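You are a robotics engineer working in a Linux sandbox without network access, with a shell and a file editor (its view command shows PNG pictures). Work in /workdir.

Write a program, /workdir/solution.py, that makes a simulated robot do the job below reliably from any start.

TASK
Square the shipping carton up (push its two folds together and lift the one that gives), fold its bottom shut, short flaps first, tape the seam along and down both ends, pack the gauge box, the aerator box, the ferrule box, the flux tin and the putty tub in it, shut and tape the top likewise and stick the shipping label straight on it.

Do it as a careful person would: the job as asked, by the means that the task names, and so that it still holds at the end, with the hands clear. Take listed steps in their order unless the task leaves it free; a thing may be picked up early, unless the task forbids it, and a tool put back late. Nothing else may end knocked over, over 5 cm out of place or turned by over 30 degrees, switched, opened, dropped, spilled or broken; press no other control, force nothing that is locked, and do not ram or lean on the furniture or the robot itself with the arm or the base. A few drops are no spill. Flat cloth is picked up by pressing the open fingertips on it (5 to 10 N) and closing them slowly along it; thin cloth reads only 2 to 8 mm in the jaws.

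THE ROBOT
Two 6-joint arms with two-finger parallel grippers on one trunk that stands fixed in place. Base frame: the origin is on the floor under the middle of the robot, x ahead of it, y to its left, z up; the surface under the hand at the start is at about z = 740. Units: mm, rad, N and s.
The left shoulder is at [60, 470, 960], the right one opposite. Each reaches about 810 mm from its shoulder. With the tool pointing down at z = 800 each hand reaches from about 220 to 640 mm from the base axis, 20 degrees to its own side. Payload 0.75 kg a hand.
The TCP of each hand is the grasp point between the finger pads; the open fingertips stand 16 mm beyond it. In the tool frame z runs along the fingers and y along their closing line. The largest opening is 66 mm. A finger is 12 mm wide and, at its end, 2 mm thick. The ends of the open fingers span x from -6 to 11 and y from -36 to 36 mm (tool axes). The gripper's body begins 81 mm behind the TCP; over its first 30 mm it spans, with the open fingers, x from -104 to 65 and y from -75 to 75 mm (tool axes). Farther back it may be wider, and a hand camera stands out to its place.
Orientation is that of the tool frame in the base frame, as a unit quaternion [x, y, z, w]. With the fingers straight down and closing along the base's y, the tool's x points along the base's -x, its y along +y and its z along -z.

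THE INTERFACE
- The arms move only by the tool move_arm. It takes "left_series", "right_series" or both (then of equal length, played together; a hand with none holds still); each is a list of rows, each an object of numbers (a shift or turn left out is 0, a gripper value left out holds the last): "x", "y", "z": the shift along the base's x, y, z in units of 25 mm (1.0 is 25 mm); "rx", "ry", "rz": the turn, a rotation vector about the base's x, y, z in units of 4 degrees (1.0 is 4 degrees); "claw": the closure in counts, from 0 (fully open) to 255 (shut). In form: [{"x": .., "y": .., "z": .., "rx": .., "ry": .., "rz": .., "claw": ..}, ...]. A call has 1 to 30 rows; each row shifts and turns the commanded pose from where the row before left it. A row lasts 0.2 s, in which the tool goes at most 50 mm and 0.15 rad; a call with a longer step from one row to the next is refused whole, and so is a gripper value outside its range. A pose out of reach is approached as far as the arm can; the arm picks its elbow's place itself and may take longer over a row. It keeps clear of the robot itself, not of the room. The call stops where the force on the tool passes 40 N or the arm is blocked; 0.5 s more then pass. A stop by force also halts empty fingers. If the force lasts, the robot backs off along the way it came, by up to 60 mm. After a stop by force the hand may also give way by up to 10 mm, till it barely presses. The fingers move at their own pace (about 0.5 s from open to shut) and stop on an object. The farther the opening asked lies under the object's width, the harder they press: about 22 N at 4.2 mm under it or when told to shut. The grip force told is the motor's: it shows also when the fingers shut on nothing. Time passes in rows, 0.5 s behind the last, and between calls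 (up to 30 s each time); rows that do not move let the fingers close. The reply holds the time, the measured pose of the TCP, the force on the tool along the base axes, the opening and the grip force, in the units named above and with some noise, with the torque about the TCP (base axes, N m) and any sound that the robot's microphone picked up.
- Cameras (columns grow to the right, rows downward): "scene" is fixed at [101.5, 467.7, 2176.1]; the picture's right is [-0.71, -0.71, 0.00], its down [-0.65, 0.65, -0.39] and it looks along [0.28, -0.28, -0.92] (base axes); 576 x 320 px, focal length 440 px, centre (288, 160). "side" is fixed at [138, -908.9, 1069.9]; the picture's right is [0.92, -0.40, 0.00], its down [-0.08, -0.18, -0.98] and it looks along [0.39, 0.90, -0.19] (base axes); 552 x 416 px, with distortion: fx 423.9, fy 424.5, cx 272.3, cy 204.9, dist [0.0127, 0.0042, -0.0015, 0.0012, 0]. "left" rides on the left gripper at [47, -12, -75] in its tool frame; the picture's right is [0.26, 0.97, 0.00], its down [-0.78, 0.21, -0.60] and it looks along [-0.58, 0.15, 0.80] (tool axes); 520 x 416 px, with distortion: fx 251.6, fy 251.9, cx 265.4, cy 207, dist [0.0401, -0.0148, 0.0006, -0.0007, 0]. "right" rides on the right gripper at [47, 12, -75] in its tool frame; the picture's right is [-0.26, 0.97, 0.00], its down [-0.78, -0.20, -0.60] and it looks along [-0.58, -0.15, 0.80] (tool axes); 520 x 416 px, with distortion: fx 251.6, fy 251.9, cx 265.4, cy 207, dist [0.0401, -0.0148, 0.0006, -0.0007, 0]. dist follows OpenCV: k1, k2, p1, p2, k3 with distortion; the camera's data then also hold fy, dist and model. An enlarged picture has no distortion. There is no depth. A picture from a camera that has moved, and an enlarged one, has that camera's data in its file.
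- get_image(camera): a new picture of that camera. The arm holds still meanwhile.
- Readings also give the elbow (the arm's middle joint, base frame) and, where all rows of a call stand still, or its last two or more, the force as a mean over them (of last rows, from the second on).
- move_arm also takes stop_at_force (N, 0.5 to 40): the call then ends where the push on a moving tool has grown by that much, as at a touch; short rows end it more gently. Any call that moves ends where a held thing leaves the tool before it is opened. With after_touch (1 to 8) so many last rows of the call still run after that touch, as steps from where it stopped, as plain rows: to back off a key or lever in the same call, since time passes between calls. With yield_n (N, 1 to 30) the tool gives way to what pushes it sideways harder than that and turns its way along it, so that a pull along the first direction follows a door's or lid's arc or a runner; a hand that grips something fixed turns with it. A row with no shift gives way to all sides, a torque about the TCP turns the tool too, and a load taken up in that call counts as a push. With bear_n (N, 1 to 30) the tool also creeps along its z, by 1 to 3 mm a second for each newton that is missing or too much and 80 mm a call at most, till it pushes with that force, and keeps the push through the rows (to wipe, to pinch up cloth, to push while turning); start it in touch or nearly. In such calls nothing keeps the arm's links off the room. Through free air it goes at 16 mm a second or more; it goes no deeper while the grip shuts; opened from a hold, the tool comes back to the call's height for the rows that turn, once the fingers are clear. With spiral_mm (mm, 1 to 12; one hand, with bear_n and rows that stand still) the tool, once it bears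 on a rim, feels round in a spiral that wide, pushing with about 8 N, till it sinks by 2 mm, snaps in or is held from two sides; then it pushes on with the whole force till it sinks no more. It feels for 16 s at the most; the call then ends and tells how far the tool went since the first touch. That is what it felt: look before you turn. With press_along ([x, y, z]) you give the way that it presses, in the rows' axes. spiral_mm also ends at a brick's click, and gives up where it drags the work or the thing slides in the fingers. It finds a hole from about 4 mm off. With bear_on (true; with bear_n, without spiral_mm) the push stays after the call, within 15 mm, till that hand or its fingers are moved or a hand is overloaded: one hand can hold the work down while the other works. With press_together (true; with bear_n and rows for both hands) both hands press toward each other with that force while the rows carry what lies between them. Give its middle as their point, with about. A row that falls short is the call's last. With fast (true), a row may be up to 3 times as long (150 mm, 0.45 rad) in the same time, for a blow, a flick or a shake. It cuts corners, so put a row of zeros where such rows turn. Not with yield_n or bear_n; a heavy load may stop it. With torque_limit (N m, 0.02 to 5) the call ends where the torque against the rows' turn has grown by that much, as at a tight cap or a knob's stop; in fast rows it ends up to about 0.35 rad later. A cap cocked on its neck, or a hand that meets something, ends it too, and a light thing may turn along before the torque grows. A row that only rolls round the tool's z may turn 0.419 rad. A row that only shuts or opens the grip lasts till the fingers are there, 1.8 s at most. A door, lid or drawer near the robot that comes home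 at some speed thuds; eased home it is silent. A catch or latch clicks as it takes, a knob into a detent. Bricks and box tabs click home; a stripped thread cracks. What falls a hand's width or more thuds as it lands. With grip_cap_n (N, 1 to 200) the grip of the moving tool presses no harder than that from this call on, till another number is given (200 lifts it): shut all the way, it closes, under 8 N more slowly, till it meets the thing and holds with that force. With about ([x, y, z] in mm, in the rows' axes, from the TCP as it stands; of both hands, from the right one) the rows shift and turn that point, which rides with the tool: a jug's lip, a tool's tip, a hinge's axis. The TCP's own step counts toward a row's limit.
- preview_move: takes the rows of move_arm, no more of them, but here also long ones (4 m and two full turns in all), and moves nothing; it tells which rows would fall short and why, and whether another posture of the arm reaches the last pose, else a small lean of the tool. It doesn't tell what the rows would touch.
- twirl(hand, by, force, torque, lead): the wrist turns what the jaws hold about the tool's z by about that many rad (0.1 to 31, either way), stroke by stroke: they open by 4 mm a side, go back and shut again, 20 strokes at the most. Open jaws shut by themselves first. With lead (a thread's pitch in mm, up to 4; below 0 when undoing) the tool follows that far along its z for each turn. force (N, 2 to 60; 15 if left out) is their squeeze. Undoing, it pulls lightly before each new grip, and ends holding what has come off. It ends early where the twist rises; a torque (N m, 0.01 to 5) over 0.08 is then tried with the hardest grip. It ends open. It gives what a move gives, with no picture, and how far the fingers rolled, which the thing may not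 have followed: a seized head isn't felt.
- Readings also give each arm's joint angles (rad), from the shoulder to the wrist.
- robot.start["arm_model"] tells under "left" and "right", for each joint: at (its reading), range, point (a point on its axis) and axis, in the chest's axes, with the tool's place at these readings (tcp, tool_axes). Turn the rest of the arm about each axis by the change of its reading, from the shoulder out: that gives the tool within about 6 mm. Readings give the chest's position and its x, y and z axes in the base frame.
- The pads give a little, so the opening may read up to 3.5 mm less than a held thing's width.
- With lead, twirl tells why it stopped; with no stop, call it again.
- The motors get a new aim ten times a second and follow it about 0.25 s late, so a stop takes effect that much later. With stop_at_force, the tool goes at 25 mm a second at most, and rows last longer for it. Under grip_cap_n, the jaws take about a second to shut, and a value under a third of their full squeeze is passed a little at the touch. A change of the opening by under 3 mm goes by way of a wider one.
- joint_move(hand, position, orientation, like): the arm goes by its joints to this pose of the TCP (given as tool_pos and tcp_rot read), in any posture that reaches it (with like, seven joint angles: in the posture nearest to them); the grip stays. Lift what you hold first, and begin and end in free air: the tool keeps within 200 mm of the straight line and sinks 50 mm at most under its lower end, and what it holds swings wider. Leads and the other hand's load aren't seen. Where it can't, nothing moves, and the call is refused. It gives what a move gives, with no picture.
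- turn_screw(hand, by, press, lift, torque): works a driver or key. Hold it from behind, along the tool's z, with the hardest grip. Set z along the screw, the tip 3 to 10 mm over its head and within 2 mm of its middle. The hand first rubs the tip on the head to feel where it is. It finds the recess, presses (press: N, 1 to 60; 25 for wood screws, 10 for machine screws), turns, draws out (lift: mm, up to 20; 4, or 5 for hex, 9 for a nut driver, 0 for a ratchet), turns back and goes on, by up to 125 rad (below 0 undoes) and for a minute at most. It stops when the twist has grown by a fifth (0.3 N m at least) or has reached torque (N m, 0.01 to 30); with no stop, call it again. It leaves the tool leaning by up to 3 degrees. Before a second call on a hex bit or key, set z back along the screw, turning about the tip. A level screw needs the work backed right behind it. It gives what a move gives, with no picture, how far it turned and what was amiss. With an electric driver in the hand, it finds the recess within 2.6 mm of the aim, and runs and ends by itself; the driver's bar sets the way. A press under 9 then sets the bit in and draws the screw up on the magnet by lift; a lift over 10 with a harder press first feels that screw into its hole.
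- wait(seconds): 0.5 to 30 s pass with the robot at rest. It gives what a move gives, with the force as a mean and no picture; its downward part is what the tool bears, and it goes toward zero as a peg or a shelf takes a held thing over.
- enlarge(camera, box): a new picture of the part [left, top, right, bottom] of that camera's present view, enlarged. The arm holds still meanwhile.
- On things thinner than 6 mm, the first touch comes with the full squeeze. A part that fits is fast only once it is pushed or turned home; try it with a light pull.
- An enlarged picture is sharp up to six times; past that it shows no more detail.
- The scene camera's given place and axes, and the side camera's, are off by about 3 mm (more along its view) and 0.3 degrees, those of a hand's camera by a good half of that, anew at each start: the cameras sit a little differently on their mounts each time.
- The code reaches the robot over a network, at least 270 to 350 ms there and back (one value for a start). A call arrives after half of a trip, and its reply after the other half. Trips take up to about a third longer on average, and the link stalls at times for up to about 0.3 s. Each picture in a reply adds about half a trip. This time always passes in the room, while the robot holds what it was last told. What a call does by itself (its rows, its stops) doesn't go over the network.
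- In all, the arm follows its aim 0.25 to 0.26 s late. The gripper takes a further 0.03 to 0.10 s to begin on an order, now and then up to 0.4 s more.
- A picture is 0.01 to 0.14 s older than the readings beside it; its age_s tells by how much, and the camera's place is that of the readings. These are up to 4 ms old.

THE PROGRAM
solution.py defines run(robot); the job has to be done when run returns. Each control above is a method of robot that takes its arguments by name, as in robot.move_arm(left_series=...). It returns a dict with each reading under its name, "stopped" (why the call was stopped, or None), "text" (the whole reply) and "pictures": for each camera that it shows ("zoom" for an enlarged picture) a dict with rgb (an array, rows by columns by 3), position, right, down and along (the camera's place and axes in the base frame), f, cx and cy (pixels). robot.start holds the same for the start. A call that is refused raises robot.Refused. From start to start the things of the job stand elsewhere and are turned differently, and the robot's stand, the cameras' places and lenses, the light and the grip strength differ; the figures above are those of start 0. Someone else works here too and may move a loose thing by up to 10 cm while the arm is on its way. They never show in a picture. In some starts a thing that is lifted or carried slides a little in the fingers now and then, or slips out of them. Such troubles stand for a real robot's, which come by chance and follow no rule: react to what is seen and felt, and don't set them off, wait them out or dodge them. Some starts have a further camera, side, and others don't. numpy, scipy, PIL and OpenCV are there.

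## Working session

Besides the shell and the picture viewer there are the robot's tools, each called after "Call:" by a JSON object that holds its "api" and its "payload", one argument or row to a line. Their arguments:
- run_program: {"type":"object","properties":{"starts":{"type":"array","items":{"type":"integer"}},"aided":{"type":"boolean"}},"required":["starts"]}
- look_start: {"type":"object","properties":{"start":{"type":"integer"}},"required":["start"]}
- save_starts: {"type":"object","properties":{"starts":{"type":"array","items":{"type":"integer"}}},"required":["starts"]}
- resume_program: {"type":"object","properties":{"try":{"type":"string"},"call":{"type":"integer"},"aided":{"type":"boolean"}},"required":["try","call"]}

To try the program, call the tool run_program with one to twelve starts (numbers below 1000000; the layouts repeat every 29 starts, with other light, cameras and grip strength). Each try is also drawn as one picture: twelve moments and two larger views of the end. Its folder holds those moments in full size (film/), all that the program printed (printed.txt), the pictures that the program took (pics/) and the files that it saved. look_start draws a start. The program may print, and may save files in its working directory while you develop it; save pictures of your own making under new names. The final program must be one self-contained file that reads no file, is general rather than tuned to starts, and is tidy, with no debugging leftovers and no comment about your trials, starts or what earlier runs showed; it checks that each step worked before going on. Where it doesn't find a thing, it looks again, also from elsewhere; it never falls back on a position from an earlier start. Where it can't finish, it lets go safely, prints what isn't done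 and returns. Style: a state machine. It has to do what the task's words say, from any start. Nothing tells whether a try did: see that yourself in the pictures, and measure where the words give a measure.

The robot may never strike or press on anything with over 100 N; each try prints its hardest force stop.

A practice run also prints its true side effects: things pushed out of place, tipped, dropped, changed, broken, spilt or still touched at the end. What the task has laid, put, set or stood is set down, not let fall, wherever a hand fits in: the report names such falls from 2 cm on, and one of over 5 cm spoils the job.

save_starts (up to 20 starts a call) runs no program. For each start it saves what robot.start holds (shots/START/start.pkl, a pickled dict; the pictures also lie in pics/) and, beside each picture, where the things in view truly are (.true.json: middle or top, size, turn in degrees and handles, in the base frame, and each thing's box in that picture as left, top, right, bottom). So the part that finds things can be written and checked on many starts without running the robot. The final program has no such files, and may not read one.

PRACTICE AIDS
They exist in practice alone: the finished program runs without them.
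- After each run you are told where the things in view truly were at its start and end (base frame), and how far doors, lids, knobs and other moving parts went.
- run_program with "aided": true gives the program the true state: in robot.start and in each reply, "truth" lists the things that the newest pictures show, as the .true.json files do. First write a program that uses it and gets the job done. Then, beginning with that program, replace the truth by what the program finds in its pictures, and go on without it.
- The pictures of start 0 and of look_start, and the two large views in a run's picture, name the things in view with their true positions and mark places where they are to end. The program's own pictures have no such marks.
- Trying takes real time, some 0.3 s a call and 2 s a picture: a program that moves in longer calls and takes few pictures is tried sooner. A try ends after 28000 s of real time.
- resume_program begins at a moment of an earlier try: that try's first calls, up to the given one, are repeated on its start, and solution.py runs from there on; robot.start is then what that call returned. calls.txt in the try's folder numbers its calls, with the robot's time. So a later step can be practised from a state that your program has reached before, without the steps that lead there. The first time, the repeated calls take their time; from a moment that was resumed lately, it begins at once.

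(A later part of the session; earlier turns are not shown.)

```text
truly, at the start (base frame, mm): shipping carton middle [443.0, 22.0, 742.0], turned -84.0 degrees; gauge box middle [318.0, 185.0, 758.0], turned 18.0 degrees; shipping carton inside top [399.0, 17.0, 828.0], turned -84.0 degrees; aerator box middle [291.0, 348.0, 755.0], turned 81.0 degrees; ferrule box middle [480.0, 402.0, 754.0], turned 40.0 degrees; flux tin middle [379.0, 347.0, 752.0], turned -10.0 degrees; putty tub middle [464.0, 222.0, 759.0], turned 106.0 degrees; shipping label middle [661.0, -348.0, 815.0], turned -95.0 degrees; shipping carton back bottom flap middle [368.0, -157.0, 752.0], turned to 0.0 degrees (shut 90.0, open 0.0); shipping carton front bottom flap middle [350.0, 12.0, 742.0], turned to 0.0 degrees (shut 90.0, open 0.0); shipping carton right bottom flap middle [375.0, -192.0, 745.0], turned to -0.0 degrees (shut 90.0, open 0.0); shipping carton back wall middle [461.0, -147.0, 752.0], turned to 178.0 degrees (shut 90.0, open 0.0); shipping carton left bottom flap middle [350.0, 47.0, 749.0], turned to 0.0 degrees (shut 90.0, open 0.0); shipping carton right wall middle [465.0, -183.0, 745.0], turned to 2.0 degrees (shut 90.0, open 0.0); shipping carton left wall middle [440.0, 57.0, 749.0], turned to 2.0 degrees (shut 90.0, open 0.0); shipping carton back top flap middle [554.0, -138.0, 752.0], turned to 0.0 degrees (shut 90.0, open 0.0)
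truly, at the end (base frame, mm): shipping carton middle [450.0, 34.0, 744.0], turned -83.0 degrees; gauge box middle [285.0, 433.0, 758.0], turned -1.0 degrees; shipping carton inside top [406.0, 27.0, 831.0], turned -83.0 degrees; aerator box middle [291.0, 348.0, 755.0], turned 81.0 degrees; ferrule box middle [480.0, 402.0, 754.0], turned 40.0 degrees; flux tin middle [379.0, 347.0, 752.0], turned -10.0 degrees; putty tub middle [371.0, 430.0, 759.0], turned -164.0 degrees; shipping label middle [661.0, -348.0, 815.0], turned -95.0 degrees; shipping carton left wall middle [446.0, 69.0, 751.0], turned to 2.0 degrees (shut 90.0, open 0.0); shipping carton right wall middle [474.0, -170.0, 743.0], turned to 2.0 degrees (shut 90.0, open 0.0); shipping carton left bottom flap middle [357.0, 59.0, 751.0], turned to 0.0 degrees (shut 90.0, open 0.0); shipping carton right bottom flap middle [384.0, -180.0, 743.0], turned to 0.0 degrees (shut 90.0, open 0.0); shipping carton back wall middle [470.0, -135.0, 751.0], turned to 178.0 degrees (shut 90.0, open 0.0); shipping carton left top flap middle [535.0, 79.0, 751.0], turned to 0.0 degrees (shut 90.0, open 0.0); shipping carton right top flap middle [563.0, -159.0, 743.0], turned to 0.2 degrees (shut 90.0, open 0.0); shipping carton front bottom flap middle [357.0, 23.0, 744.0], turned to 0.1 degrees (shut 90.0, open 0.0)
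truly, parts that move: shipping carton back bottom flap turns from 90 (shut) to 0 (open) degrees: 0 at the start, 0 to 0 on the way, 0 at the end; shipping carton front bottom flap turns from 90 (shut) to 0 (open) degrees: 0 at the start, 0 to 0.1 on the way, 0.1 at the end; shipping carton right bottom flap turns from 90 (shut) to 0 (open) degrees: -0 at the start, -0 to -0 on the way, 0 at the end; shipping carton back wall turns from 90 (shut) to 0 (open) degrees: 178 at the start, 169.7 to 178 on the way, 178 at the end; shipping carton left bottom flap turns from 90 (shut) to 0 (open) degrees: 0 at the start, 0 to 0 on the way, 0 at the end; shipping carton right wall turns from 90 (shut) to 0 (open) degrees: 2 at the start, 2 to 10.3 on the way, 2 at the end; shipping carton left wall turns from 90 (shut) to 0 (open) degrees: 2 at the start, 2 to 10.3 on the way, 2 at the end; shipping carton back top flap turns from 90 (shut) to 0 (open) degrees: 0 at the start, 0 to 0 on the way, 0 at the end
clear: the fingers missed the putty tub
square: a move was cut short: stopped in row 3 (left hand): the force on the tool passed its limit at 44 N (the readings

start 89: the program ran to its end; ended at 435 s after 196 calls; force stops 0; side effects: sold carton is still touched; picture: runs/067_start89/film.png
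truly, at the start (base frame, mm): shipping carton middle [432.0, -112.0, 742.0], turned -66.0 degrees; gauge box middle [388.0, 145.0, 758.0], turned 128.0 degrees; shipping carton inside top [392.0, -131.0, 828.0], turned -66.0 degrees; aerator box middle [390.0, 324.0, 755.0], turned 160.0 degrees; ferrule box middle [617.0, 134.0, 754.0], turned -163.0 degrees; flux tin middle [497.0, 313.0, 752.0], turned -87.0 degrees; putty tub middle [528.0, 186.0, 759.0], turned -20.0 degrees; shipping label middle [685.0, -446.0, 815.0], turned -101.0 degrees; shipping carton left bottom flap middle [336.0, -117.0, 749.0], turned to 0.0 degrees (shut 90.0, open 0.0); shipping carton front bottom flap middle [347.0, -151.0, 742.0], turned to 0.0 degrees (shut 90.0, open 0.0); shipping carton left wall middle [418.0, -80.0, 749.0], turned to 2.0 degrees (shut 90.0, open 0.0); shipping carton back bottom flap middle [417.0, -306.0, 752.0], turned to 0.0 degrees (shut 90.0, open 0.0); shipping carton left top flap middle [500.0, -43.0, 749.0], turned to 0.0 degrees (shut 90.0, open 0.0); shipping carton front top flap middle [518.0, -74.0, 742.0], turned to 0.0 degrees (shut 90.0, open 0.0); shipping carton back wall middle [502.0, -267.0, 752.0], turned to 178.0 degrees (shut 90.0, open 0.0); shipping carton right bottom flap middle [435.0, -336.0, 745.0], turned to -0.0 degrees (shut 90.0, open 0.0)
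truly, at the end (base frame, mm): gauge box middle [583.0, 357.0, 758.0], turned 90.0 degrees; shipping carton inside top [441.0, -31.0, 830.0], turned -91.0 degrees; aerator box middle [390.0, 324.0, 755.0], turned 160.0 degrees; ferrule box middle [617.0, 134.0, 754.0], turned -163.0 degrees; flux tin middle [497.0, 313.0, 752.0], turned -87.0 degrees; putty tub middle [585.0, 259.0, 759.0], turned 71.0 degrees; shipping label middle [685.0, -446.0, 815.0], turned -101.0 degrees; shipping carton left wall middle [486.0, 5.0, 751.0], turned to 2.0 degrees (shut 90.0, open 0.0); shipping carton right wall middle [482.0, -235.0, 743.0], turned to 2.0 degrees (shut 90.0, open 0.0); shipping carton left bottom flap middle [396.0, 6.0, 751.0], turned to 0.0 degrees (shut 90.0, open 0.0); shipping carton left top flap middle [576.0, 4.0, 751.0], turned to 0.0 degrees (shut 90.0, open 0.0); shipping carton right bottom flap middle [392.0, -234.0, 743.0], turned to -0.0 degrees (shut 90.0, open 0.0); shipping carton back wall middle [483.0, -200.0, 751.0], turned to 178.0 degrees (shut 90.0, open 0.0); shipping carton right top flap middle [572.0, -236.0, 744.0], turned to 0.2 degrees (shut 90.0, open 0.0); shipping carton front bottom flap middle [391.0, -29.0, 743.0], turned to 0.0 degrees (shut 90.0, open 0.0); shipping carton front top flap middle [579.0, -31.0, 744.0], turned to 0.3 degrees (shut 90.0, open 0.0)
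truly, parts that move: shipping carton left bottom flap turns from 90 (shut) to 0 (open) degrees: 0 at the start, 0 to 0 on the way, 0 at the end; shipping carton front bottom flap turns from 90 (shut) to 0 (open) degrees: 0 at the start, 0 to 0 on the way, 0 at the end; shipping carton left wall turns from 90 (shut) to 0 (open) degrees: 2 at the start, 2 to 9.7 on the way, 2 at the end; shipping carton back bottom flap turns from 90 (shut) to 0 (open) degrees: 0 at the start, 0 to 0 on the way, 0 at the end; shipping carton left top flap turns from 90 (shut) to 0 (open) degrees: 0 at the start, 0 to 0 on the way, 0 at the end; shipping carton front top flap turns from 90 (shut) to 0 (open) degrees: 0 at the start, 0 to 0.3 on the way, 0.3 at the end; shipping carton back wall turns from 90 (shut) to 0 (open) degrees: 178 at the start, 170.3 to 178 on the way, 178 at the end; shipping carton right bottom flap turns from 90 (shut) to 0 (open) degrees: -0 at the start, -0 to -0 on the way, -0 at the end

start 90: the program ran to its end; ended at 410 s after 200 calls; force stops 0; side effects: sold carton is still touched; picture: runs/067_start90/film.png
truly, at the start (base frame, mm): shipping carton middle [452.0, 61.0, 742.0], turned -105.0 degrees; gauge box middle [454.0, 269.0, 758.0], turned -134.0 degrees; shipping carton inside top [409.0, 72.0, 828.0], turned -105.0 degrees; aerator box middle [305.0, 434.0, 755.0], turned 174.0 degrees; ferrule box middle [653.0, 153.0, 754.0], turned 52.0 degrees; flux tin middle [407.0, 416.0, 752.0], turned 152.0 degrees; putty tub middle [513.0, 388.0, 759.0], turned 75.0 degrees; shipping label middle [682.0, -294.0, 815.0], turned -99.0 degrees; shipping carton back bottom flap middle [318.0, -80.0, 752.0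], turned to 0.0 degrees (shut 90.0, open 0.0); shipping carton back wall middle [409.0, -104.0, 752.0], turned to 178.0 degrees (shut 90.0, open 0.0); shipping carton right bottom flap middle [313.0, -115.0, 745.0], turned to -0.0 degrees (shut 90.0, open 0.0); shipping carton front bottom flap middle [361.0, 84.0, 742.0], turned to 0.0 degrees (shut 90.0, open 0.0); shipping carton back top flap middle [500.0, -127.0, 752.0], turned to 0.0 degrees (shut 90.0, open 0.0); shipping carton left bottom flap middle [374.0, 117.0, 749.0], turned to 0.0 degrees (shut 90.0, open 0.0); shipping carton left wall middle [461.0, 95.0, 749.0], turned to 2.0 degrees (shut 90.0, open 0.0); shipping carton front top flap middle [543.0, 37.0, 742.0], turned to 0.0 degrees (shut 90.0, open 0.0)
truly, at the end (base frame, mm): shipping carton middle [452.0, 68.0, 743.0], turned -105.0 degrees; gauge box middle [308.0, 342.0, 758.0], turned -90.0 degrees; shipping carton inside top [409.0, 78.0, 830.0], turned -105.0 degrees; aerator box middle [305.0, 434.0, 755.0], turned 174.0 degrees; ferrule box middle [376.0, 335.0, 754.0], turned 90.0 degrees; flux tin middle [407.0, 416.0, 752.0], turned 152.0 degrees; putty tub middle [513.0, 388.0, 759.0], turned 75.0 degrees; shipping label middle [682.0, -294.0, 815.0], turned -99.0 degrees; shipping carton left wall middle [461.0, 102.0, 751.0], turned to 2.0 degrees (shut 90.0, open 0.0); shipping carton right wall middle [400.0, -131.0, 743.0], turned to 2.0 degrees (shut 90.0, open 0.0); shipping carton left bottom flap middle [374.0, 124.0, 751.0], turned to 0.0 degrees (shut 90.0, open 0.0); shipping carton left top flap middle [548.0, 79.0, 751.0], turned to 0.0 degrees (shut 90.0, open 0.0); shipping carton back wall middle [409.0,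 -97.0, 751.0], turned to 178.0 degrees (shut 90.0, open 0.0); shipping carton right bottom flap middle [313.0, -108.0, 744.0], turned to 0.0 degrees (shut 90.0, open 0.0); shipping carton back top flap middle [500.0, -120.0, 751.0], turned to 0.0 degrees (shut 90.0, open 0.0); shipping carton front bottom flap middle [361.0, 92.0, 744.0], turned to 0.3 degrees (shut 90.0, open 0.0)
truly, parts that move: shipping carton back bottom flap turns from 90 (shut) to 0 (open) degrees: 0 at the start, 0 to 0 on the way, 0 at the end; shipping carton back wall turns from 90 (shut) to 0 (open) degrees: 178 at the start, 168.8 to 178 on the way, 178 at the end; shipping carton right bottom flap turns from 90 (shut) to 0 (open) degrees: -0 at the start, -0 to 0.1 on the way, 0 at the end; shipping carton front bottom flap turns from 90 (shut) to 0 (open) degrees: 0 at the start, 0 to 0.4 on the way, 0.3 at the end; shipping carton back top flap turns from 90 (shut) to 0 (open) degrees: 0 at the start, 0 to 0 on the way, 0 at the end; shipping carton left bottom flap turns from 90 (shut) to 0 (open) degrees: 0 at the start, 0 to 0 on the way, 0 at the end; shipping carton left wall turns from 90 (shut) to 0 (open) degrees: 2 at the start, 2 to 11.2 on the way, 2 at the end; shipping carton front top flap turns from 90 (shut) to 0 (open) degrees: 0 at the start, 0 to 0.1 on the way, 0.1 at the end

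start 94: the program ran to its end; ended at 486 s after 232 calls; force stops 0; side effects: sold carton is still touched; picture: runs/067_start94/film.png
truly, at the start (base frame, mm): shipping carton middle [475.0, 35.0, 742.0], turned -90.0 degrees; gauge box middle [387.0, 424.0, 758.0], turned 47.0 degrees; shipping carton inside top [430.0, 35.0, 828.0], turned -90.0 degrees; aerator box middle [664.0, 185.0, 755.0], turned -111.0 degrees; ferrule box middle [496.0, 188.0, 754.0], turned 176.0 degrees; flux tin middle [501.0, 453.0, 752.0], turned 144.0 degrees; putty tub middle [329.0, 314.0, 759.0], turned 79.0 degrees; shipping label middle [695.0, -325.0, 815.0], turned -90.0 degrees; shipping carton back bottom flap middle [381.0, -135.0, 752.0], turned to 0.0 degrees (shut 90.0, open 0.0); shipping carton front bottom flap middle [381.0, 35.0, 742.0], turned to 0.0 degrees (shut 90.0, open 0.0); shipping carton left bottom flap middle [385.0, 70.0, 749.0], turned to 0.0 degrees (shut 90.0, open 0.0); shipping carton right bottom flap middle [385.0, -170.0, 745.0], turned to -0.0 degrees (shut 90.0, open 0.0); shipping carton back wall middle [475.0, -135.0, 752.0], turned to 178.0 degrees (shut 90.0, open 0.0); shipping carton left wall middle [475.0, 70.0, 749.0], turned to 2.0 degrees (shut 90.0, open 0.0); shipping carton right wall middle [475.0, -170.0, 745.0], turned to 2.0 degrees (shut 90.0, open 0.0); shipping carton back top flap middle [569.0, -135.0, 752.0], turned to 0.0 degrees (shut 90.0, open 0.0)
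truly, at the end (base frame, mm): shipping carton middle [473.0, 58.0, 743.0], turned -90.0 degrees; gauge box middle [387.0, 424.0, 758.0], turned 47.0 degrees; shipping carton inside top [428.0, 56.0, 830.0], turned -90.0 degrees; aerator box middle [404.0, 316.0, 755.0], turned -91.0 degrees; ferrule box middle [333.0, 487.0, 754.0], turned 91.0 degrees; flux tin middle [501.0, 453.0, 752.0], turned 144.0 degrees; putty tub middle [329.0, 314.0, 759.0], turned 79.0 degrees; shipping label middle [695.0, -325.0, 815.0], turned -90.0 degrees; shipping carton left wall middle [473.0, 93.0, 751.0], turned to 2.0 degrees (shut 90.0, open 0.0); shipping carton right wall middle [472.0, -148.0, 743.0], turned to 2.0 degrees (shut 90.0, open 0.0); shipping carton left top flap middle [563.0, 92.0, 751.0], turned to -0.2 degrees (shut 90.0, open 0.0); shipping carton left bottom flap middle [383.0, 93.0, 751.0], turned to 0.0 degrees (shut 90.0, open 0.0); shipping carton right top flap middle [562.0, -148.0, 744.0], turned to 0.2 degrees (shut 90.0, open 0.0); shipping carton back wall middle [472.0, -112.0, 751.0], turned to 178.0 degrees (shut 90.0, open 0.0); shipping carton right bottom flap middle [382.0, -147.0, 743.0], turned to 0.0 degrees (shut 90.0, open 0.0); shipping carton front top flap middle [567.0, 57.0, 744.0], turned to 0.5 degrees (shut 90.0, open 0.0)
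truly, parts that move: shipping carton back bottom flap turns from 90 (shut) to 0 (open) degrees: 0 at the start, 0 to 0.1 on the way, 0.1 at the end; shipping carton front bottom flap turns from 90 (shut) to 0 (open) degrees: 0 at the start, 0 to 0.2 on the way, 0.2 at the end; shipping carton left bottom flap turns from 90 (shut) to 0 (open) degrees: 0 at the start, 0 to 0 on the way, 0 at the end; shipping carton right bottom flap turns from 90 (shut) to 0 (open) degrees: -0 at the start, -0.1 to -0 on the way, 0 at the end; shipping carton back wall turns from 90 (shut) to 0 (open) degrees: 178 at the start, 168.8 to 178 on the way, 178 at the end; shipping carton left wall turns from 90 (shut) to 0 (open) degrees: 2 at the start, 2 to 11.2 on the way, 2 at the end; shipping carton right wall turns from 90 (shut) to 0 (open) degrees: 2 at the start, 2 to 11.2 on the way, 2 at the end; shipping carton back top flap turns from 90 (shut) to 0 (open) degrees: 0 at the start, 0 to 0 on the way, 0 at the end
```

```bash
cd /workdir; for f in runs/067_start*/log.txt; do echo "# $f"; grep '^## TRY' $f | cut -c8- | sort -n; done
```

```text
# runs/067_start104/log.txt
46 3 0 h0 8.3 z0 10.7 u0 295.3 rise 0.1 u1 290.9 z2 31.1 u2 278.9 u3 273.8 left -115.9 0.1 d 0.0 -0.0 over12
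46 3 1 h0 8.3 z0 10.4 u0 294.0 rise 0.5 u1 291.4 z2 30.3 u2 278.5 u3 273.1 left -115.7 0.1 d 0.0 0.0 over12
46 6 0 h0 8.3 z0 10.7 u0 297.8 rise 0.3 u1 290.1 z2 26.0 u2 287.7 u3 281.2 left -116.5 0.1 d -9.0 -0.1 OPEN16:9
53 3 0 h0 7.2 z0 9.0 u0 293.1 rise 0.3 u1 290.2 z2 24.1 u2 289.0 u3 287.0 left -115.7 0.1 d -0.2 -0.1 OPEN12:11
53 3 1 h0 7.2 z0 9.0 u0 293.6 rise 0.8 u1 290.8 z2 23.7 u2 289.5 u3 288.0 left -115.3 0.1 d -0.2 -0.1 OPEN12:10
53 6 0 h0 7.1 z0 9.0 u0 298.4 rise 1.4 u1 291.3 z2 28.4 u2 289.8 u3 288.5 left -115.8 0.1 d -0.2 -0.0 OPEN12:11
60 3 0 h0 5.9 z0 7.4 u0 294.3 rise 1.0 u1 290.3 z2 24.4 u2 289.2 u3 288.2 left -115.5 0.1 d -0.2 -0.0 OPEN12:9
60 3 1 h0 5.9 z0 7.1 u0 297.0 rise 0.3 u1 296.3 z2 22.7 u2 292.1 u3 281.2 left -110.4 0.1 d -13.6 -0.2 no
60 6 0 h0 5.9 z0 8.2 u0 297.0 rise 0.9 u1 291.7 z2 30.1 u2 275.8 u3 269.5 left -113.8 0.2 d -0.0 -0.0 over12
# runs/067_start105/log.txt
46 3 0 h0 8.3 z0 11.2 u0 298.1 rise 0.4 u1 290.8 z2 28.2 u2 272.9 u3 264.8 left -115.5 -1.2 d 0.0 -0.0 over12
46 3 1 h0 8.3 z0 10.9 u0 298.2 rise 0.6 u1 290.7 z2 27.8 u2 273.1 u3 264.6 left -115.7 -1.2 d 0.0 -0.0 over12
46 6 0 h0 8.3 z0 11.0 u0 300.6 rise 0.1 u1 290.8 z2 28.3 u2 271.7 u3 263.2 left -115.4 -1.2 d 0.0 -0.0 over12
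53 3 0 h0 7.2 z0 9.7 u0 296.6 rise -0.1 u1 290.7 z2 28.1 u2 273.9 u3 264.8 left -115.3 -1.2 d 0.0 -0.0 over12
53 3 1 h0 7.2 z0 9.6 u0 296.0 rise 0.7 u1 290.5 z2 26.7 u2 273.2 u3 263.9 left -115.7 -1.2 d 0.1 -0.0 over12
53 6 0 h0 7.2 z0 9.7 u0 299.4 rise -0.1 u1 290.3 z2 26.7 u2 272.3 u3 264.0 left -115.5 -1.2 d 0.0 -0.0 over12
60 3 0 h0 6.0 z0 7.6 u0 296.4 rise 1.0 u1 289.9 z2 24.9 u2 288.8 u3 286.9 left -115.5 -1.2 d -0.2 0.0 OPEN12:10
60 3 1 h0 5.9 z0 7.8 u0 294.4 rise 1.1 u1 290.4 z2 26.5 u2 288.7 u3 287.8 left -115.5 -1.2 d -0.2 0.0 OPEN12:11
60 6 0 h0 6.0 z0 7.9 u0 297.6 rise 0.4 u1 291.9 z2 24.1 u2 288.8 u3 284.0 left -111.9 -1.3 d -8.4 0.2 OPEN12:10
# runs/067_start107/log.txt
46 3 0 h0 8.3 z0 11.5 u0 293.8 rise -0.1 u1 293.7 z2 22.1 u2 290.4 u3 279.1 left -110.0 2.3 d -13.2 -0.1 no
46 3 1 h0 8.3 z0 11.6 u0 295.0 rise 0.1 u1 291.9 z2 25.2 u2 273.0 u3 264.2 left -114.1 2.1 d 0.0 0.0 over12
46 6 0 h0 8.3 z0 11.6 u0 296.9 rise 0.0 u1 290.9 z2 24.9 u2 271.9 u3 262.6 left -114.4 2.1 d 0.0 0.0 over12
53 3 0 h0 7.2 z0 10.1 u0 294.1 rise -0.0 u1 290.4 z2 25.0 u2 273.0 u3 264.2 left -114.5 2.1 d 0.0 0.0 over12
53 3 1 h0 7.2 z0 10.3 u0 294.2 rise -0.1 u1 290.5 z2 25.1 u2 273.3 u3 263.2 left -114.3 2.1 d 0.0 0.0 over12
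53 6 0 h0 7.2 z0 10.0 u0 297.3 rise -0.1 u1 291.5 z2 21.2 u2 289.2 u3 284.0 left -112.9 2.3 d -6.6 -0.2 OPEN12:9
60 3 0 h0 5.9 z0 8.3 u0 293.3 rise 0.1 u1 290.9 z2 22.8 u2 289.8 u3 288.2 left -113.9 2.1 d -0.2 -0.0 OPEN12:10
60 3 1 h0 6.0 z0 8.5 u0 292.5 rise 0.1 u1 291.0 z2 21.2 u2 288.9 u3 287.8 left -114.6 2.1 d -0.2 -0.0 OPEN12:9
60 6 0 h0 5.9 z0 8.3 u0 294.9 rise 0.4 u1 290.8 z2 22.6 u2 288.9 u3 287.7 left -114.3 2.1 d -0.2 -0.0 OPEN12:10
# runs/067_start111/log.txt
46 3 0 h0 8.3 z0 11.2 u0 295.3 rise -0.0 u1 291.0 z2 24.6 u2 271.2 u3 261.3 left -116.4 1.1 d 0.0 0.1 over12
46 3 1 h0 8.3 z0 11.1 u0 295.0 rise 0.1 u1 290.9 z2 25.2 u2 270.6 u3 261.5 left -116.3 1.2 d -0.0 -0.0 over12
46 6 0 h0 8.4 z0 11.0 u0 298.5 rise 0.3 u1 293.8 z2 23.6 u2 290.7 u3 285.5 left -114.7 1.2 d -5.4 0.1 OPEN12:10
53 3 0 h0 7.2 z0 9.7 u0 293.2 rise 0.1 u1 291.2 z2 25.5 u2 270.2 u3 260.3 left -116.4 1.1 d 0.0 0.1 over12
53 3 1 h0 7.2 z0 9.8 u0 293.9 rise 0.4 u1 290.8 z2 25.5 u2 270.0 u3 261.2 left -116.5 1.2 d 0.0 0.0 over12
53 6 0 h0 7.2 z0 9.7 u0 296.0 rise 0.1 u1 290.7 z2 26.4 u2 268.2 u3 258.5 left -116.2 1.2 d 0.0 0.0 over12
60 3 0 h0 6.0 z0 8.1 u0 292.4 rise 0.4 u1 290.3 z2 23.4 u2 288.7 u3 287.5 left -116.5 1.2 d -0.2 -0.1 OPEN12:9
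60 3 1 h0 6.0 z0 8.2 u0 292.6 rise 0.3 u1 290.5 z2 23.0 u2 289.2 u3 288.0 left -116.2 1.2 d -0.2 -0.1 OPEN12:10
60 6 0 h0 6.0 z0 7.9 u0 296.9 rise 0.6 u1 290.5 z2 23.2 u2 289.4 u3 288.0 left -116.0 1.2 d -0.2 -0.1 OPEN12:10
# runs/067_start112/log.txt
46 3 0 h0 8.3 z0 10.3 u0 297.3 rise 0.4 u1 290.6 z2 27.0 u2 269.3 u3 256.7 left -112.7 -1.4 d 0.0 0.1 over12
46 3 1 h0 8.3 z0 10.6 u0 298.7 rise -0.0 u1 290.4 z2 26.4 u2 268.9 u3 257.0 left -112.8 -1.4 d 0.0 0.1 over12
46 6 0 h0 8.3 z0 10.2 u0 299.3 rise 0.3 u1 290.4 z2 24.7 u2 265.2 u3 253.3 left -112.8 -1.3 d 0.0 0.0 over12
53 3 0 h0 7.2 z0 8.8 u0 295.1 rise 0.3 u1 290.3 z2 25.2 u2 267.3 u3 255.2 left -112.7 -1.3 d 0.0 0.0 over12
53 3 1 h0 7.3 z0 8.8 u0 296.3 rise 0.4 u1 290.3 z2 24.2 u2 267.7 u3 255.0 left -112.7 -1.4 d 0.0 0.1 over12
53 6 0 h0 7.2 z0 8.7 u0 295.7 rise 0.2 u1 289.9 z2 25.8 u2 264.3 u3 254.1 left -112.9 -1.3 d 0.0 0.0 over12
60 3 0 h0 6.0 z0 7.1 u0 295.1 rise 0.4 u1 293.2 z2 22.3 u2 291.4 u3 286.1 left -110.8 -1.0 d -5.0 -0.2 OPEN12:9
60 3 1 h0 6.0 z0 7.1 u0 294.1 rise 0.5 u1 290.1 z2 23.6 u2 288.7 u3 287.1 left -112.9 -1.3 d -0.1 -0.1 OPEN12:9
60 6 0 h0 6.0 z0 7.4 u0 295.7 rise 0.1 u1 290.2 z2 22.0 u2 288.9 u3 287.7 left -112.6 -1.3 d -0.2 -0.1 OPEN12:9
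# runs/067_start113/log.txt
46 3 0 h0 8.3 z0 10.5 u0 295.4 rise 0.5 u1 291.2 z2 23.9 u2 289.3 u3 288.2 left -114.8 0.5 d 0.4 -0.4 OPEN12:10
46 3 1 h0 8.3 z0 10.6 u0 295.8 rise 0.5 u1 290.6 z2 25.0 u2 268.0 u3 257.0 left -113.8 0.6 d 0.1 0.1 over12
46 6 0 h0 8.3 z0 10.8 u0 301.6 rise 0.3 u1 290.7 z2 23.8 u2 266.8 u3 256.5 left -113.8 0.7 d 0.1 0.1 over12
53 3 0 h0 7.2 z0 9.1 u0 294.5 rise 0.4 u1 291.5 z2 23.1 u2 268.7 u3 256.1 left -113.8 0.6 d 0.0 0.0 over12
53 3 1 h0 7.2 z0 9.4 u0 294.9 rise 0.1 u1 292.7 z2 24.2 u2 267.9 u3 256.7 left -113.8 0.6 d 0.0 -0.0 over12
53 6 0 h0 7.2 z0 9.3 u0 297.6 rise 0.0 u1 289.7 z2 22.6 u2 288.4 u3 286.8 left -114.2 0.6 d -0.6 -0.4 OPEN12:10
60 3 0 h0 6.0 z0 7.4 u0 295.2 rise 0.7 u1 290.0 z2 21.6 u2 288.2 u3 287.2 left -114.0 0.7 d -0.6 -0.4 OPEN12:8
60 3 1 h0 6.0 z0 7.7 u0 292.9 rise 0.3 u1 290.8 z2 23.0 u2 289.5 u3 287.4 left -114.6 0.5 d -0.5 -0.4 OPEN12:10
60 6 0 h0 6.0 z0 7.6 u0 293.8 rise 0.2 u1 290.2 z2 21.2 u2 288.7 u3 287.3 left -113.6 0.6 d -0.7 -0.4 OPEN12:8
# runs/067_start85/log.txt
46 3 0 h0 8.4 z0 11.5 u0 294.9 rise 0.3 u1 291.6 z2 25.8 u2 278.6 u3 272.9 left -115.5 0.6 d 0.0 0.2 over12
46 3 1 h0 8.4 z0 11.5 u0 295.1 rise 0.3 u1 292.8 z2 26.9 u2 277.3 u3 272.6 left -115.8 0.7 d 0.0 0.1 over12
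46 6 0 h0 8.4 z0 11.3 u0 298.1 rise 0.1 u1 294.7 z2 22.1 u2 288.3 u3 279.7 left -109.3 0.5 d -15.7 0.0 no
53 3 0 h0 7.2 z0 10.0 u0 294.1 rise 0.4 u1 292.5 z2 21.8 u2 288.6 u3 280.2 left -116.2 0.7 d -8.0 -0.0 OPEN16:10
53 3 1 h0 7.3 z0 10.4 u0 293.3 rise 0.1 u1 292.1 z2 24.6 u2 277.9 u3 272.5 left -115.7 0.7 d 0.0 0.1 over12
53 6 0 h0 7.2 z0 9.9 u0 295.6 rise 0.4 u1 290.9 z2 27.7 u2 275.7 u3 270.3 left -115.4 0.6 d 0.1 0.2 over12
60 3 0 h0 6.1 z0 8.6 u0 291.2 rise 0.0 u1 290.4 z2 21.8 u2 288.7 u3 287.3 left -115.7 0.7 d -0.2 0.0 OPEN12:10
60 3 1 h0 6.0 z0 8.4 u0 291.5 rise 0.2 u1 291.2 z2 22.4 u2 288.8 u3 287.6 left -115.5 0.7 d -0.2 0.0 OPEN12:10
60 6 0 h0 6.0 z0 8.2 u0 296.3 rise 0.5 u1 290.1 z2 22.6 u2 288.2 u3 287.0 left -115.6 0.7 d -0.2 0.0 OPEN12:10
# runs/067_start86/log.txt
46 3 0 h0 8.4 z0 11.4 u0 298.3 rise 0.3 u1 293.3 z2 21.7 u2 290.1 u3 282.3 left -112.9 -1.7 d -6.8 0.1 OPEN20:11
46 3 1 h0 8.4 z0 11.0 u0 298.8 rise 0.5 u1 297.5 z2 23.3 u2 290.5 u3 286.7 left -112.5 -1.6 d -2.9 -0.1 OPEN16:10
46 6 0 h0 8.4 z0 11.4 u0 300.9 rise -0.1 u1 293.6 z2 21.4 u2 290.5 u3 278.3 left -112.4 -1.6 d -12.9 -0.0 OPEN20:11
53 3 0 h0 7.3 z0 9.6 u0 298.5 rise 0.5 u1 292.2 z2 24.6 u2 289.1 u3 277.9 left -114.1 -1.5 d -10.3 -0.1 no
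53 3 1 h0 7.3 z0 9.6 u0 295.8 rise 0.5 u1 293.2 z2 22.7 u2 289.6 u3 279.1 left -112.8 -1.3 d -10.4 -0.2 no
53 6 0 h0 7.3 z0 9.4 u0 300.8 rise 0.3 u1 291.4 z2 24.7 u2 286.7 u3 282.5 left -113.8 -1.6 d -5.3 0.0 OPEN16:9
60 3 0 h0 6.1 z0 8.0 u0 294.8 rise 0.2 u1 292.4 z2 21.2 u2 288.9 u3 277.6 left -111.9 -1.5 d -13.3 -0.0 no
60 3 1 h0 6.1 z0 7.7 u0 294.9 rise 0.3 u1 292.9 z2 22.2 u2 290.7 u3 279.7 left -112.0 -1.4 d -10.8 -0.3 no
60 6 0 h0 6.0 z0 8.1 u0 300.1 rise 0.3 u1 290.6 z2 24.0 u2 287.4 u3 276.4 left -112.9 -1.5 d -13.4 -0.2 no
# runs/067_start89/log.txt
46 3 0 h0 8.3 z0 11.4 u0 295.7 rise 0.4 u1 290.7 z2 23.8 u2 268.1 u3 256.9 left -118.8 2.7 d -0.0 0.1 over12
46 3 1 h0 8.3 z0 11.6 u0 295.7 rise 0.1 u1 291.5 z2 23.5 u2 268.3 u3 256.9 left -118.4 2.7 d 0.0 0.1 over12
46 6 0 h0 8.3 z0 11.5 u0 300.7 rise 0.3 u1 290.8 z2 23.7 u2 266.0 u3 255.1 left -118.8 2.7 d -0.0 0.1 over12
53 3 0 h0 7.2 z0 10.1 u0 294.8 rise 0.2 u1 291.1 z2 24.3 u2 267.6 u3 256.0 left -118.6 2.8 d -0.0 -0.0 over12
53 3 1 h0 7.2 z0 10.1 u0 296.2 rise 0.3 u1 290.8 z2 24.5 u2 268.4 u3 256.9 left -118.5 2.8 d -0.1 -0.0 over12
53 6 0 h0 7.2 z0 10.1 u0 300.1 rise 0.2 u1 290.5 z2 24.8 u2 265.9 u3 254.8 left -118.3 2.7 d -0.1 0.1 over12
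60 3 0 h0 6.0 z0 8.8 u0 295.3 rise -0.1 u1 293.6 z2 20.3 u2 290.8 u3 284.9 left -115.8 2.6 d -8.0 0.1 OPEN12:9
60 3 1 h0 6.0 z0 8.8 u0 293.8 rise -0.2 u1 290.5 z2 22.7 u2 289.3 u3 287.6 left -118.6 2.8 d -0.2 -0.1 OPEN12:10
60 6 0 h0 6.0 z0 8.8 u0 295.4 rise -0.2 u1 290.5 z2 21.7 u2 289.4 u3 287.7 left -118.7 2.8 d -0.3 -0.1 OPEN12:10
# runs/067_start90/log.txt
46 3 0 h0 8.3 z0 10.2 u0 296.1 rise 0.3 u1 290.4 z2 30.0 u2 278.3 u3 269.7 left -115.0 1.1 d 0.0 -0.0 over16
46 3 1 h0 8.3 z0 10.1 u0 296.2 rise 1.0 u1 291.0 z2 30.3 u2 279.4 u3 269.7 left -114.7 1.1 d 0.0 -0.0 over16
46 6 0 h0 8.3 z0 10.5 u0 299.5 rise 0.9 u1 290.7 z2 30.8 u2 277.8 u3 268.8 left -114.6 1.0 d 0.0 0.1 over16
53 3 0 h0 7.2 z0 8.7 u0 296.0 rise 0.3 u1 290.4 z2 24.2 u2 289.1 u3 288.1 left -114.7 1.1 d -0.1 0.0 OPEN12:9
53 3 1 h0 7.1 z0 8.7 u0 295.5 rise 1.4 u1 290.2 z2 26.2 u2 288.9 u3 287.0 left -114.9 1.1 d -0.2 -0.1 OPEN16:11
53 6 0 h0 7.1 z0 8.8 u0 298.6 rise 1.1 u1 290.8 z2 26.6 u2 287.1 u3 285.7 left -113.1 0.9 d -5.6 0.3 OPEN12:6
60 3 0 h0 5.9 z0 8.9 u0 293.1 rise -0.2 u1 290.1 z2 24.4 u2 288.9 u3 288.5 left -114.7 1.1 d -0.1 0.0 OPEN12:6
60 3 1 h0 5.9 z0 8.8 u0 293.0 rise 0.6 u1 290.3 z2 25.8 u2 279.6 u3 268.0 left -115.0 1.1 d 0.0 0.0 over16
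60 6 0 h0 6.0 z0 9.1 u0 296.5 rise -1.1 u1 291.6 z2 24.1 u2 289.3 u3 289.2 left -112.8 1.1 d -0.2 -0.1 OPEN12:11
# runs/067_start93/log.txt
46 3 0 h0 8.3 z0 10.5 u0 295.2 rise 0.6 u1 292.0 z2 24.4 u2 272.2 u3 264.4 left -113.8 -1.9 d 0.1 -0.0 over12
46 3 1 h0 8.4 z0 10.7 u0 295.2 rise 0.2 u1 292.9 z2 23.8 u2 273.6 u3 265.1 left -113.9 -1.9 d 0.1 0.0 over12
46 6 0 h0 8.3 z0 10.5 u0 296.4 rise 0.7 u1 290.9 z2 23.0 u2 270.1 u3 262.4 left -114.7 -1.9 d 0.0 0.1 over12
53 3 0 h0 7.3 z0 9.1 u0 293.0 rise 0.7 u1 291.2 z2 23.7 u2 272.2 u3 263.8 left -114.1 -1.9 d 0.0 0.0 over12
53 3 1 h0 7.3 z0 9.2 u0 293.8 rise 0.1 u1 293.3 z2 21.8 u2 274.2 u3 265.4 left -114.1 -1.9 d 0.0 -0.0 over12
53 6 0 h0 7.2 z0 9.3 u0 298.0 rise 0.0 u1 291.3 z2 24.0 u2 272.2 u3 263.6 left -114.1 -1.9 d 0.1 0.1 over12
60 3 0 h0 6.0 z0 7.6 u0 292.5 rise 0.2 u1 291.2 z2 19.1 u2 289.8 u3 288.7 left -113.8 -1.9 d -0.3 -0.1 OPEN16:9
60 3 1 h0 6.0 z0 7.6 u0 292.4 rise 0.4 u1 290.5 z2 21.0 u2 289.4 u3 288.1 left -114.2 -1.9 d -0.3 -0.1 OPEN16:9
60 6 0 h0 6.0 z0 7.8 u0 295.8 rise -0.2 u1 291.1 z2 21.8 u2 289.2 u3 288.0 left -114.3 -1.8 d -1.1 -0.2 OPEN12:9
# runs/067_start94/log.txt
46 3 0 h0 8.4 z0 13.8 u0 296.8 rise 0.3 u1 295.7 z2 20.7 u2 291.1 u3 282.8 left -110.8 1.5 d -10.5 0.1 no
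46 3 1 h0 8.3 z0 13.9 u0 297.0 rise 0.3 u1 293.2 z2 23.5 u2 290.3 u3 279.3 left -114.8 1.4 d -11.1 0.1 OPEN16:11
46 6 0 h0 8.4 z0 14.1 u0 299.3 rise 0.1 u1 295.4 z2 22.0 u2 290.4 u3 280.3 left -112.4 1.6 d -12.8 -0.0 OPEN16:11
53 3 0 h0 7.2 z0 12.8 u0 294.0 rise -0.2 u1 290.1 z2 23.7 u2 271.2 u3 259.6 left -116.6 1.5 d 0.0 0.0 over12
53 3 1 h0 7.2 z0 12.4 u0 295.0 rise 0.3 u1 293.5 z2 21.9 u2 289.4 u3 279.3 left -114.0 1.5 d -13.2 0.3 OPEN16:10
53 6 0 h0 7.2 z0 12.7 u0 299.1 rise 0.3 u1 291.8 z2 23.1 u2 288.7 u3 278.0 left -115.1 1.8 d -12.2 -0.3 OPEN16:10
60 3 0 h0 6.0 z0 10.7 u0 294.6 rise 0.4 u1 292.7 z2 22.1 u2 289.2 u3 273.5 left -114.3 1.6 d -17.0 -0.0 over20
60 3 1 h0 6.0 z0 10.9 u0 295.0 rise -0.0 u1 294.8 z2 20.6 u2 293.3 u3 285.5 left -112.2 1.7 d -7.4 -0.1 no
60 6 0 h0 6.0 z0 11.0 u0 296.9 rise 0.2 u1 292.8 z2 22.7 u2 289.1 u3 278.7 left -112.3 1.5 d -13.8 -0.1 OPEN16:10
```

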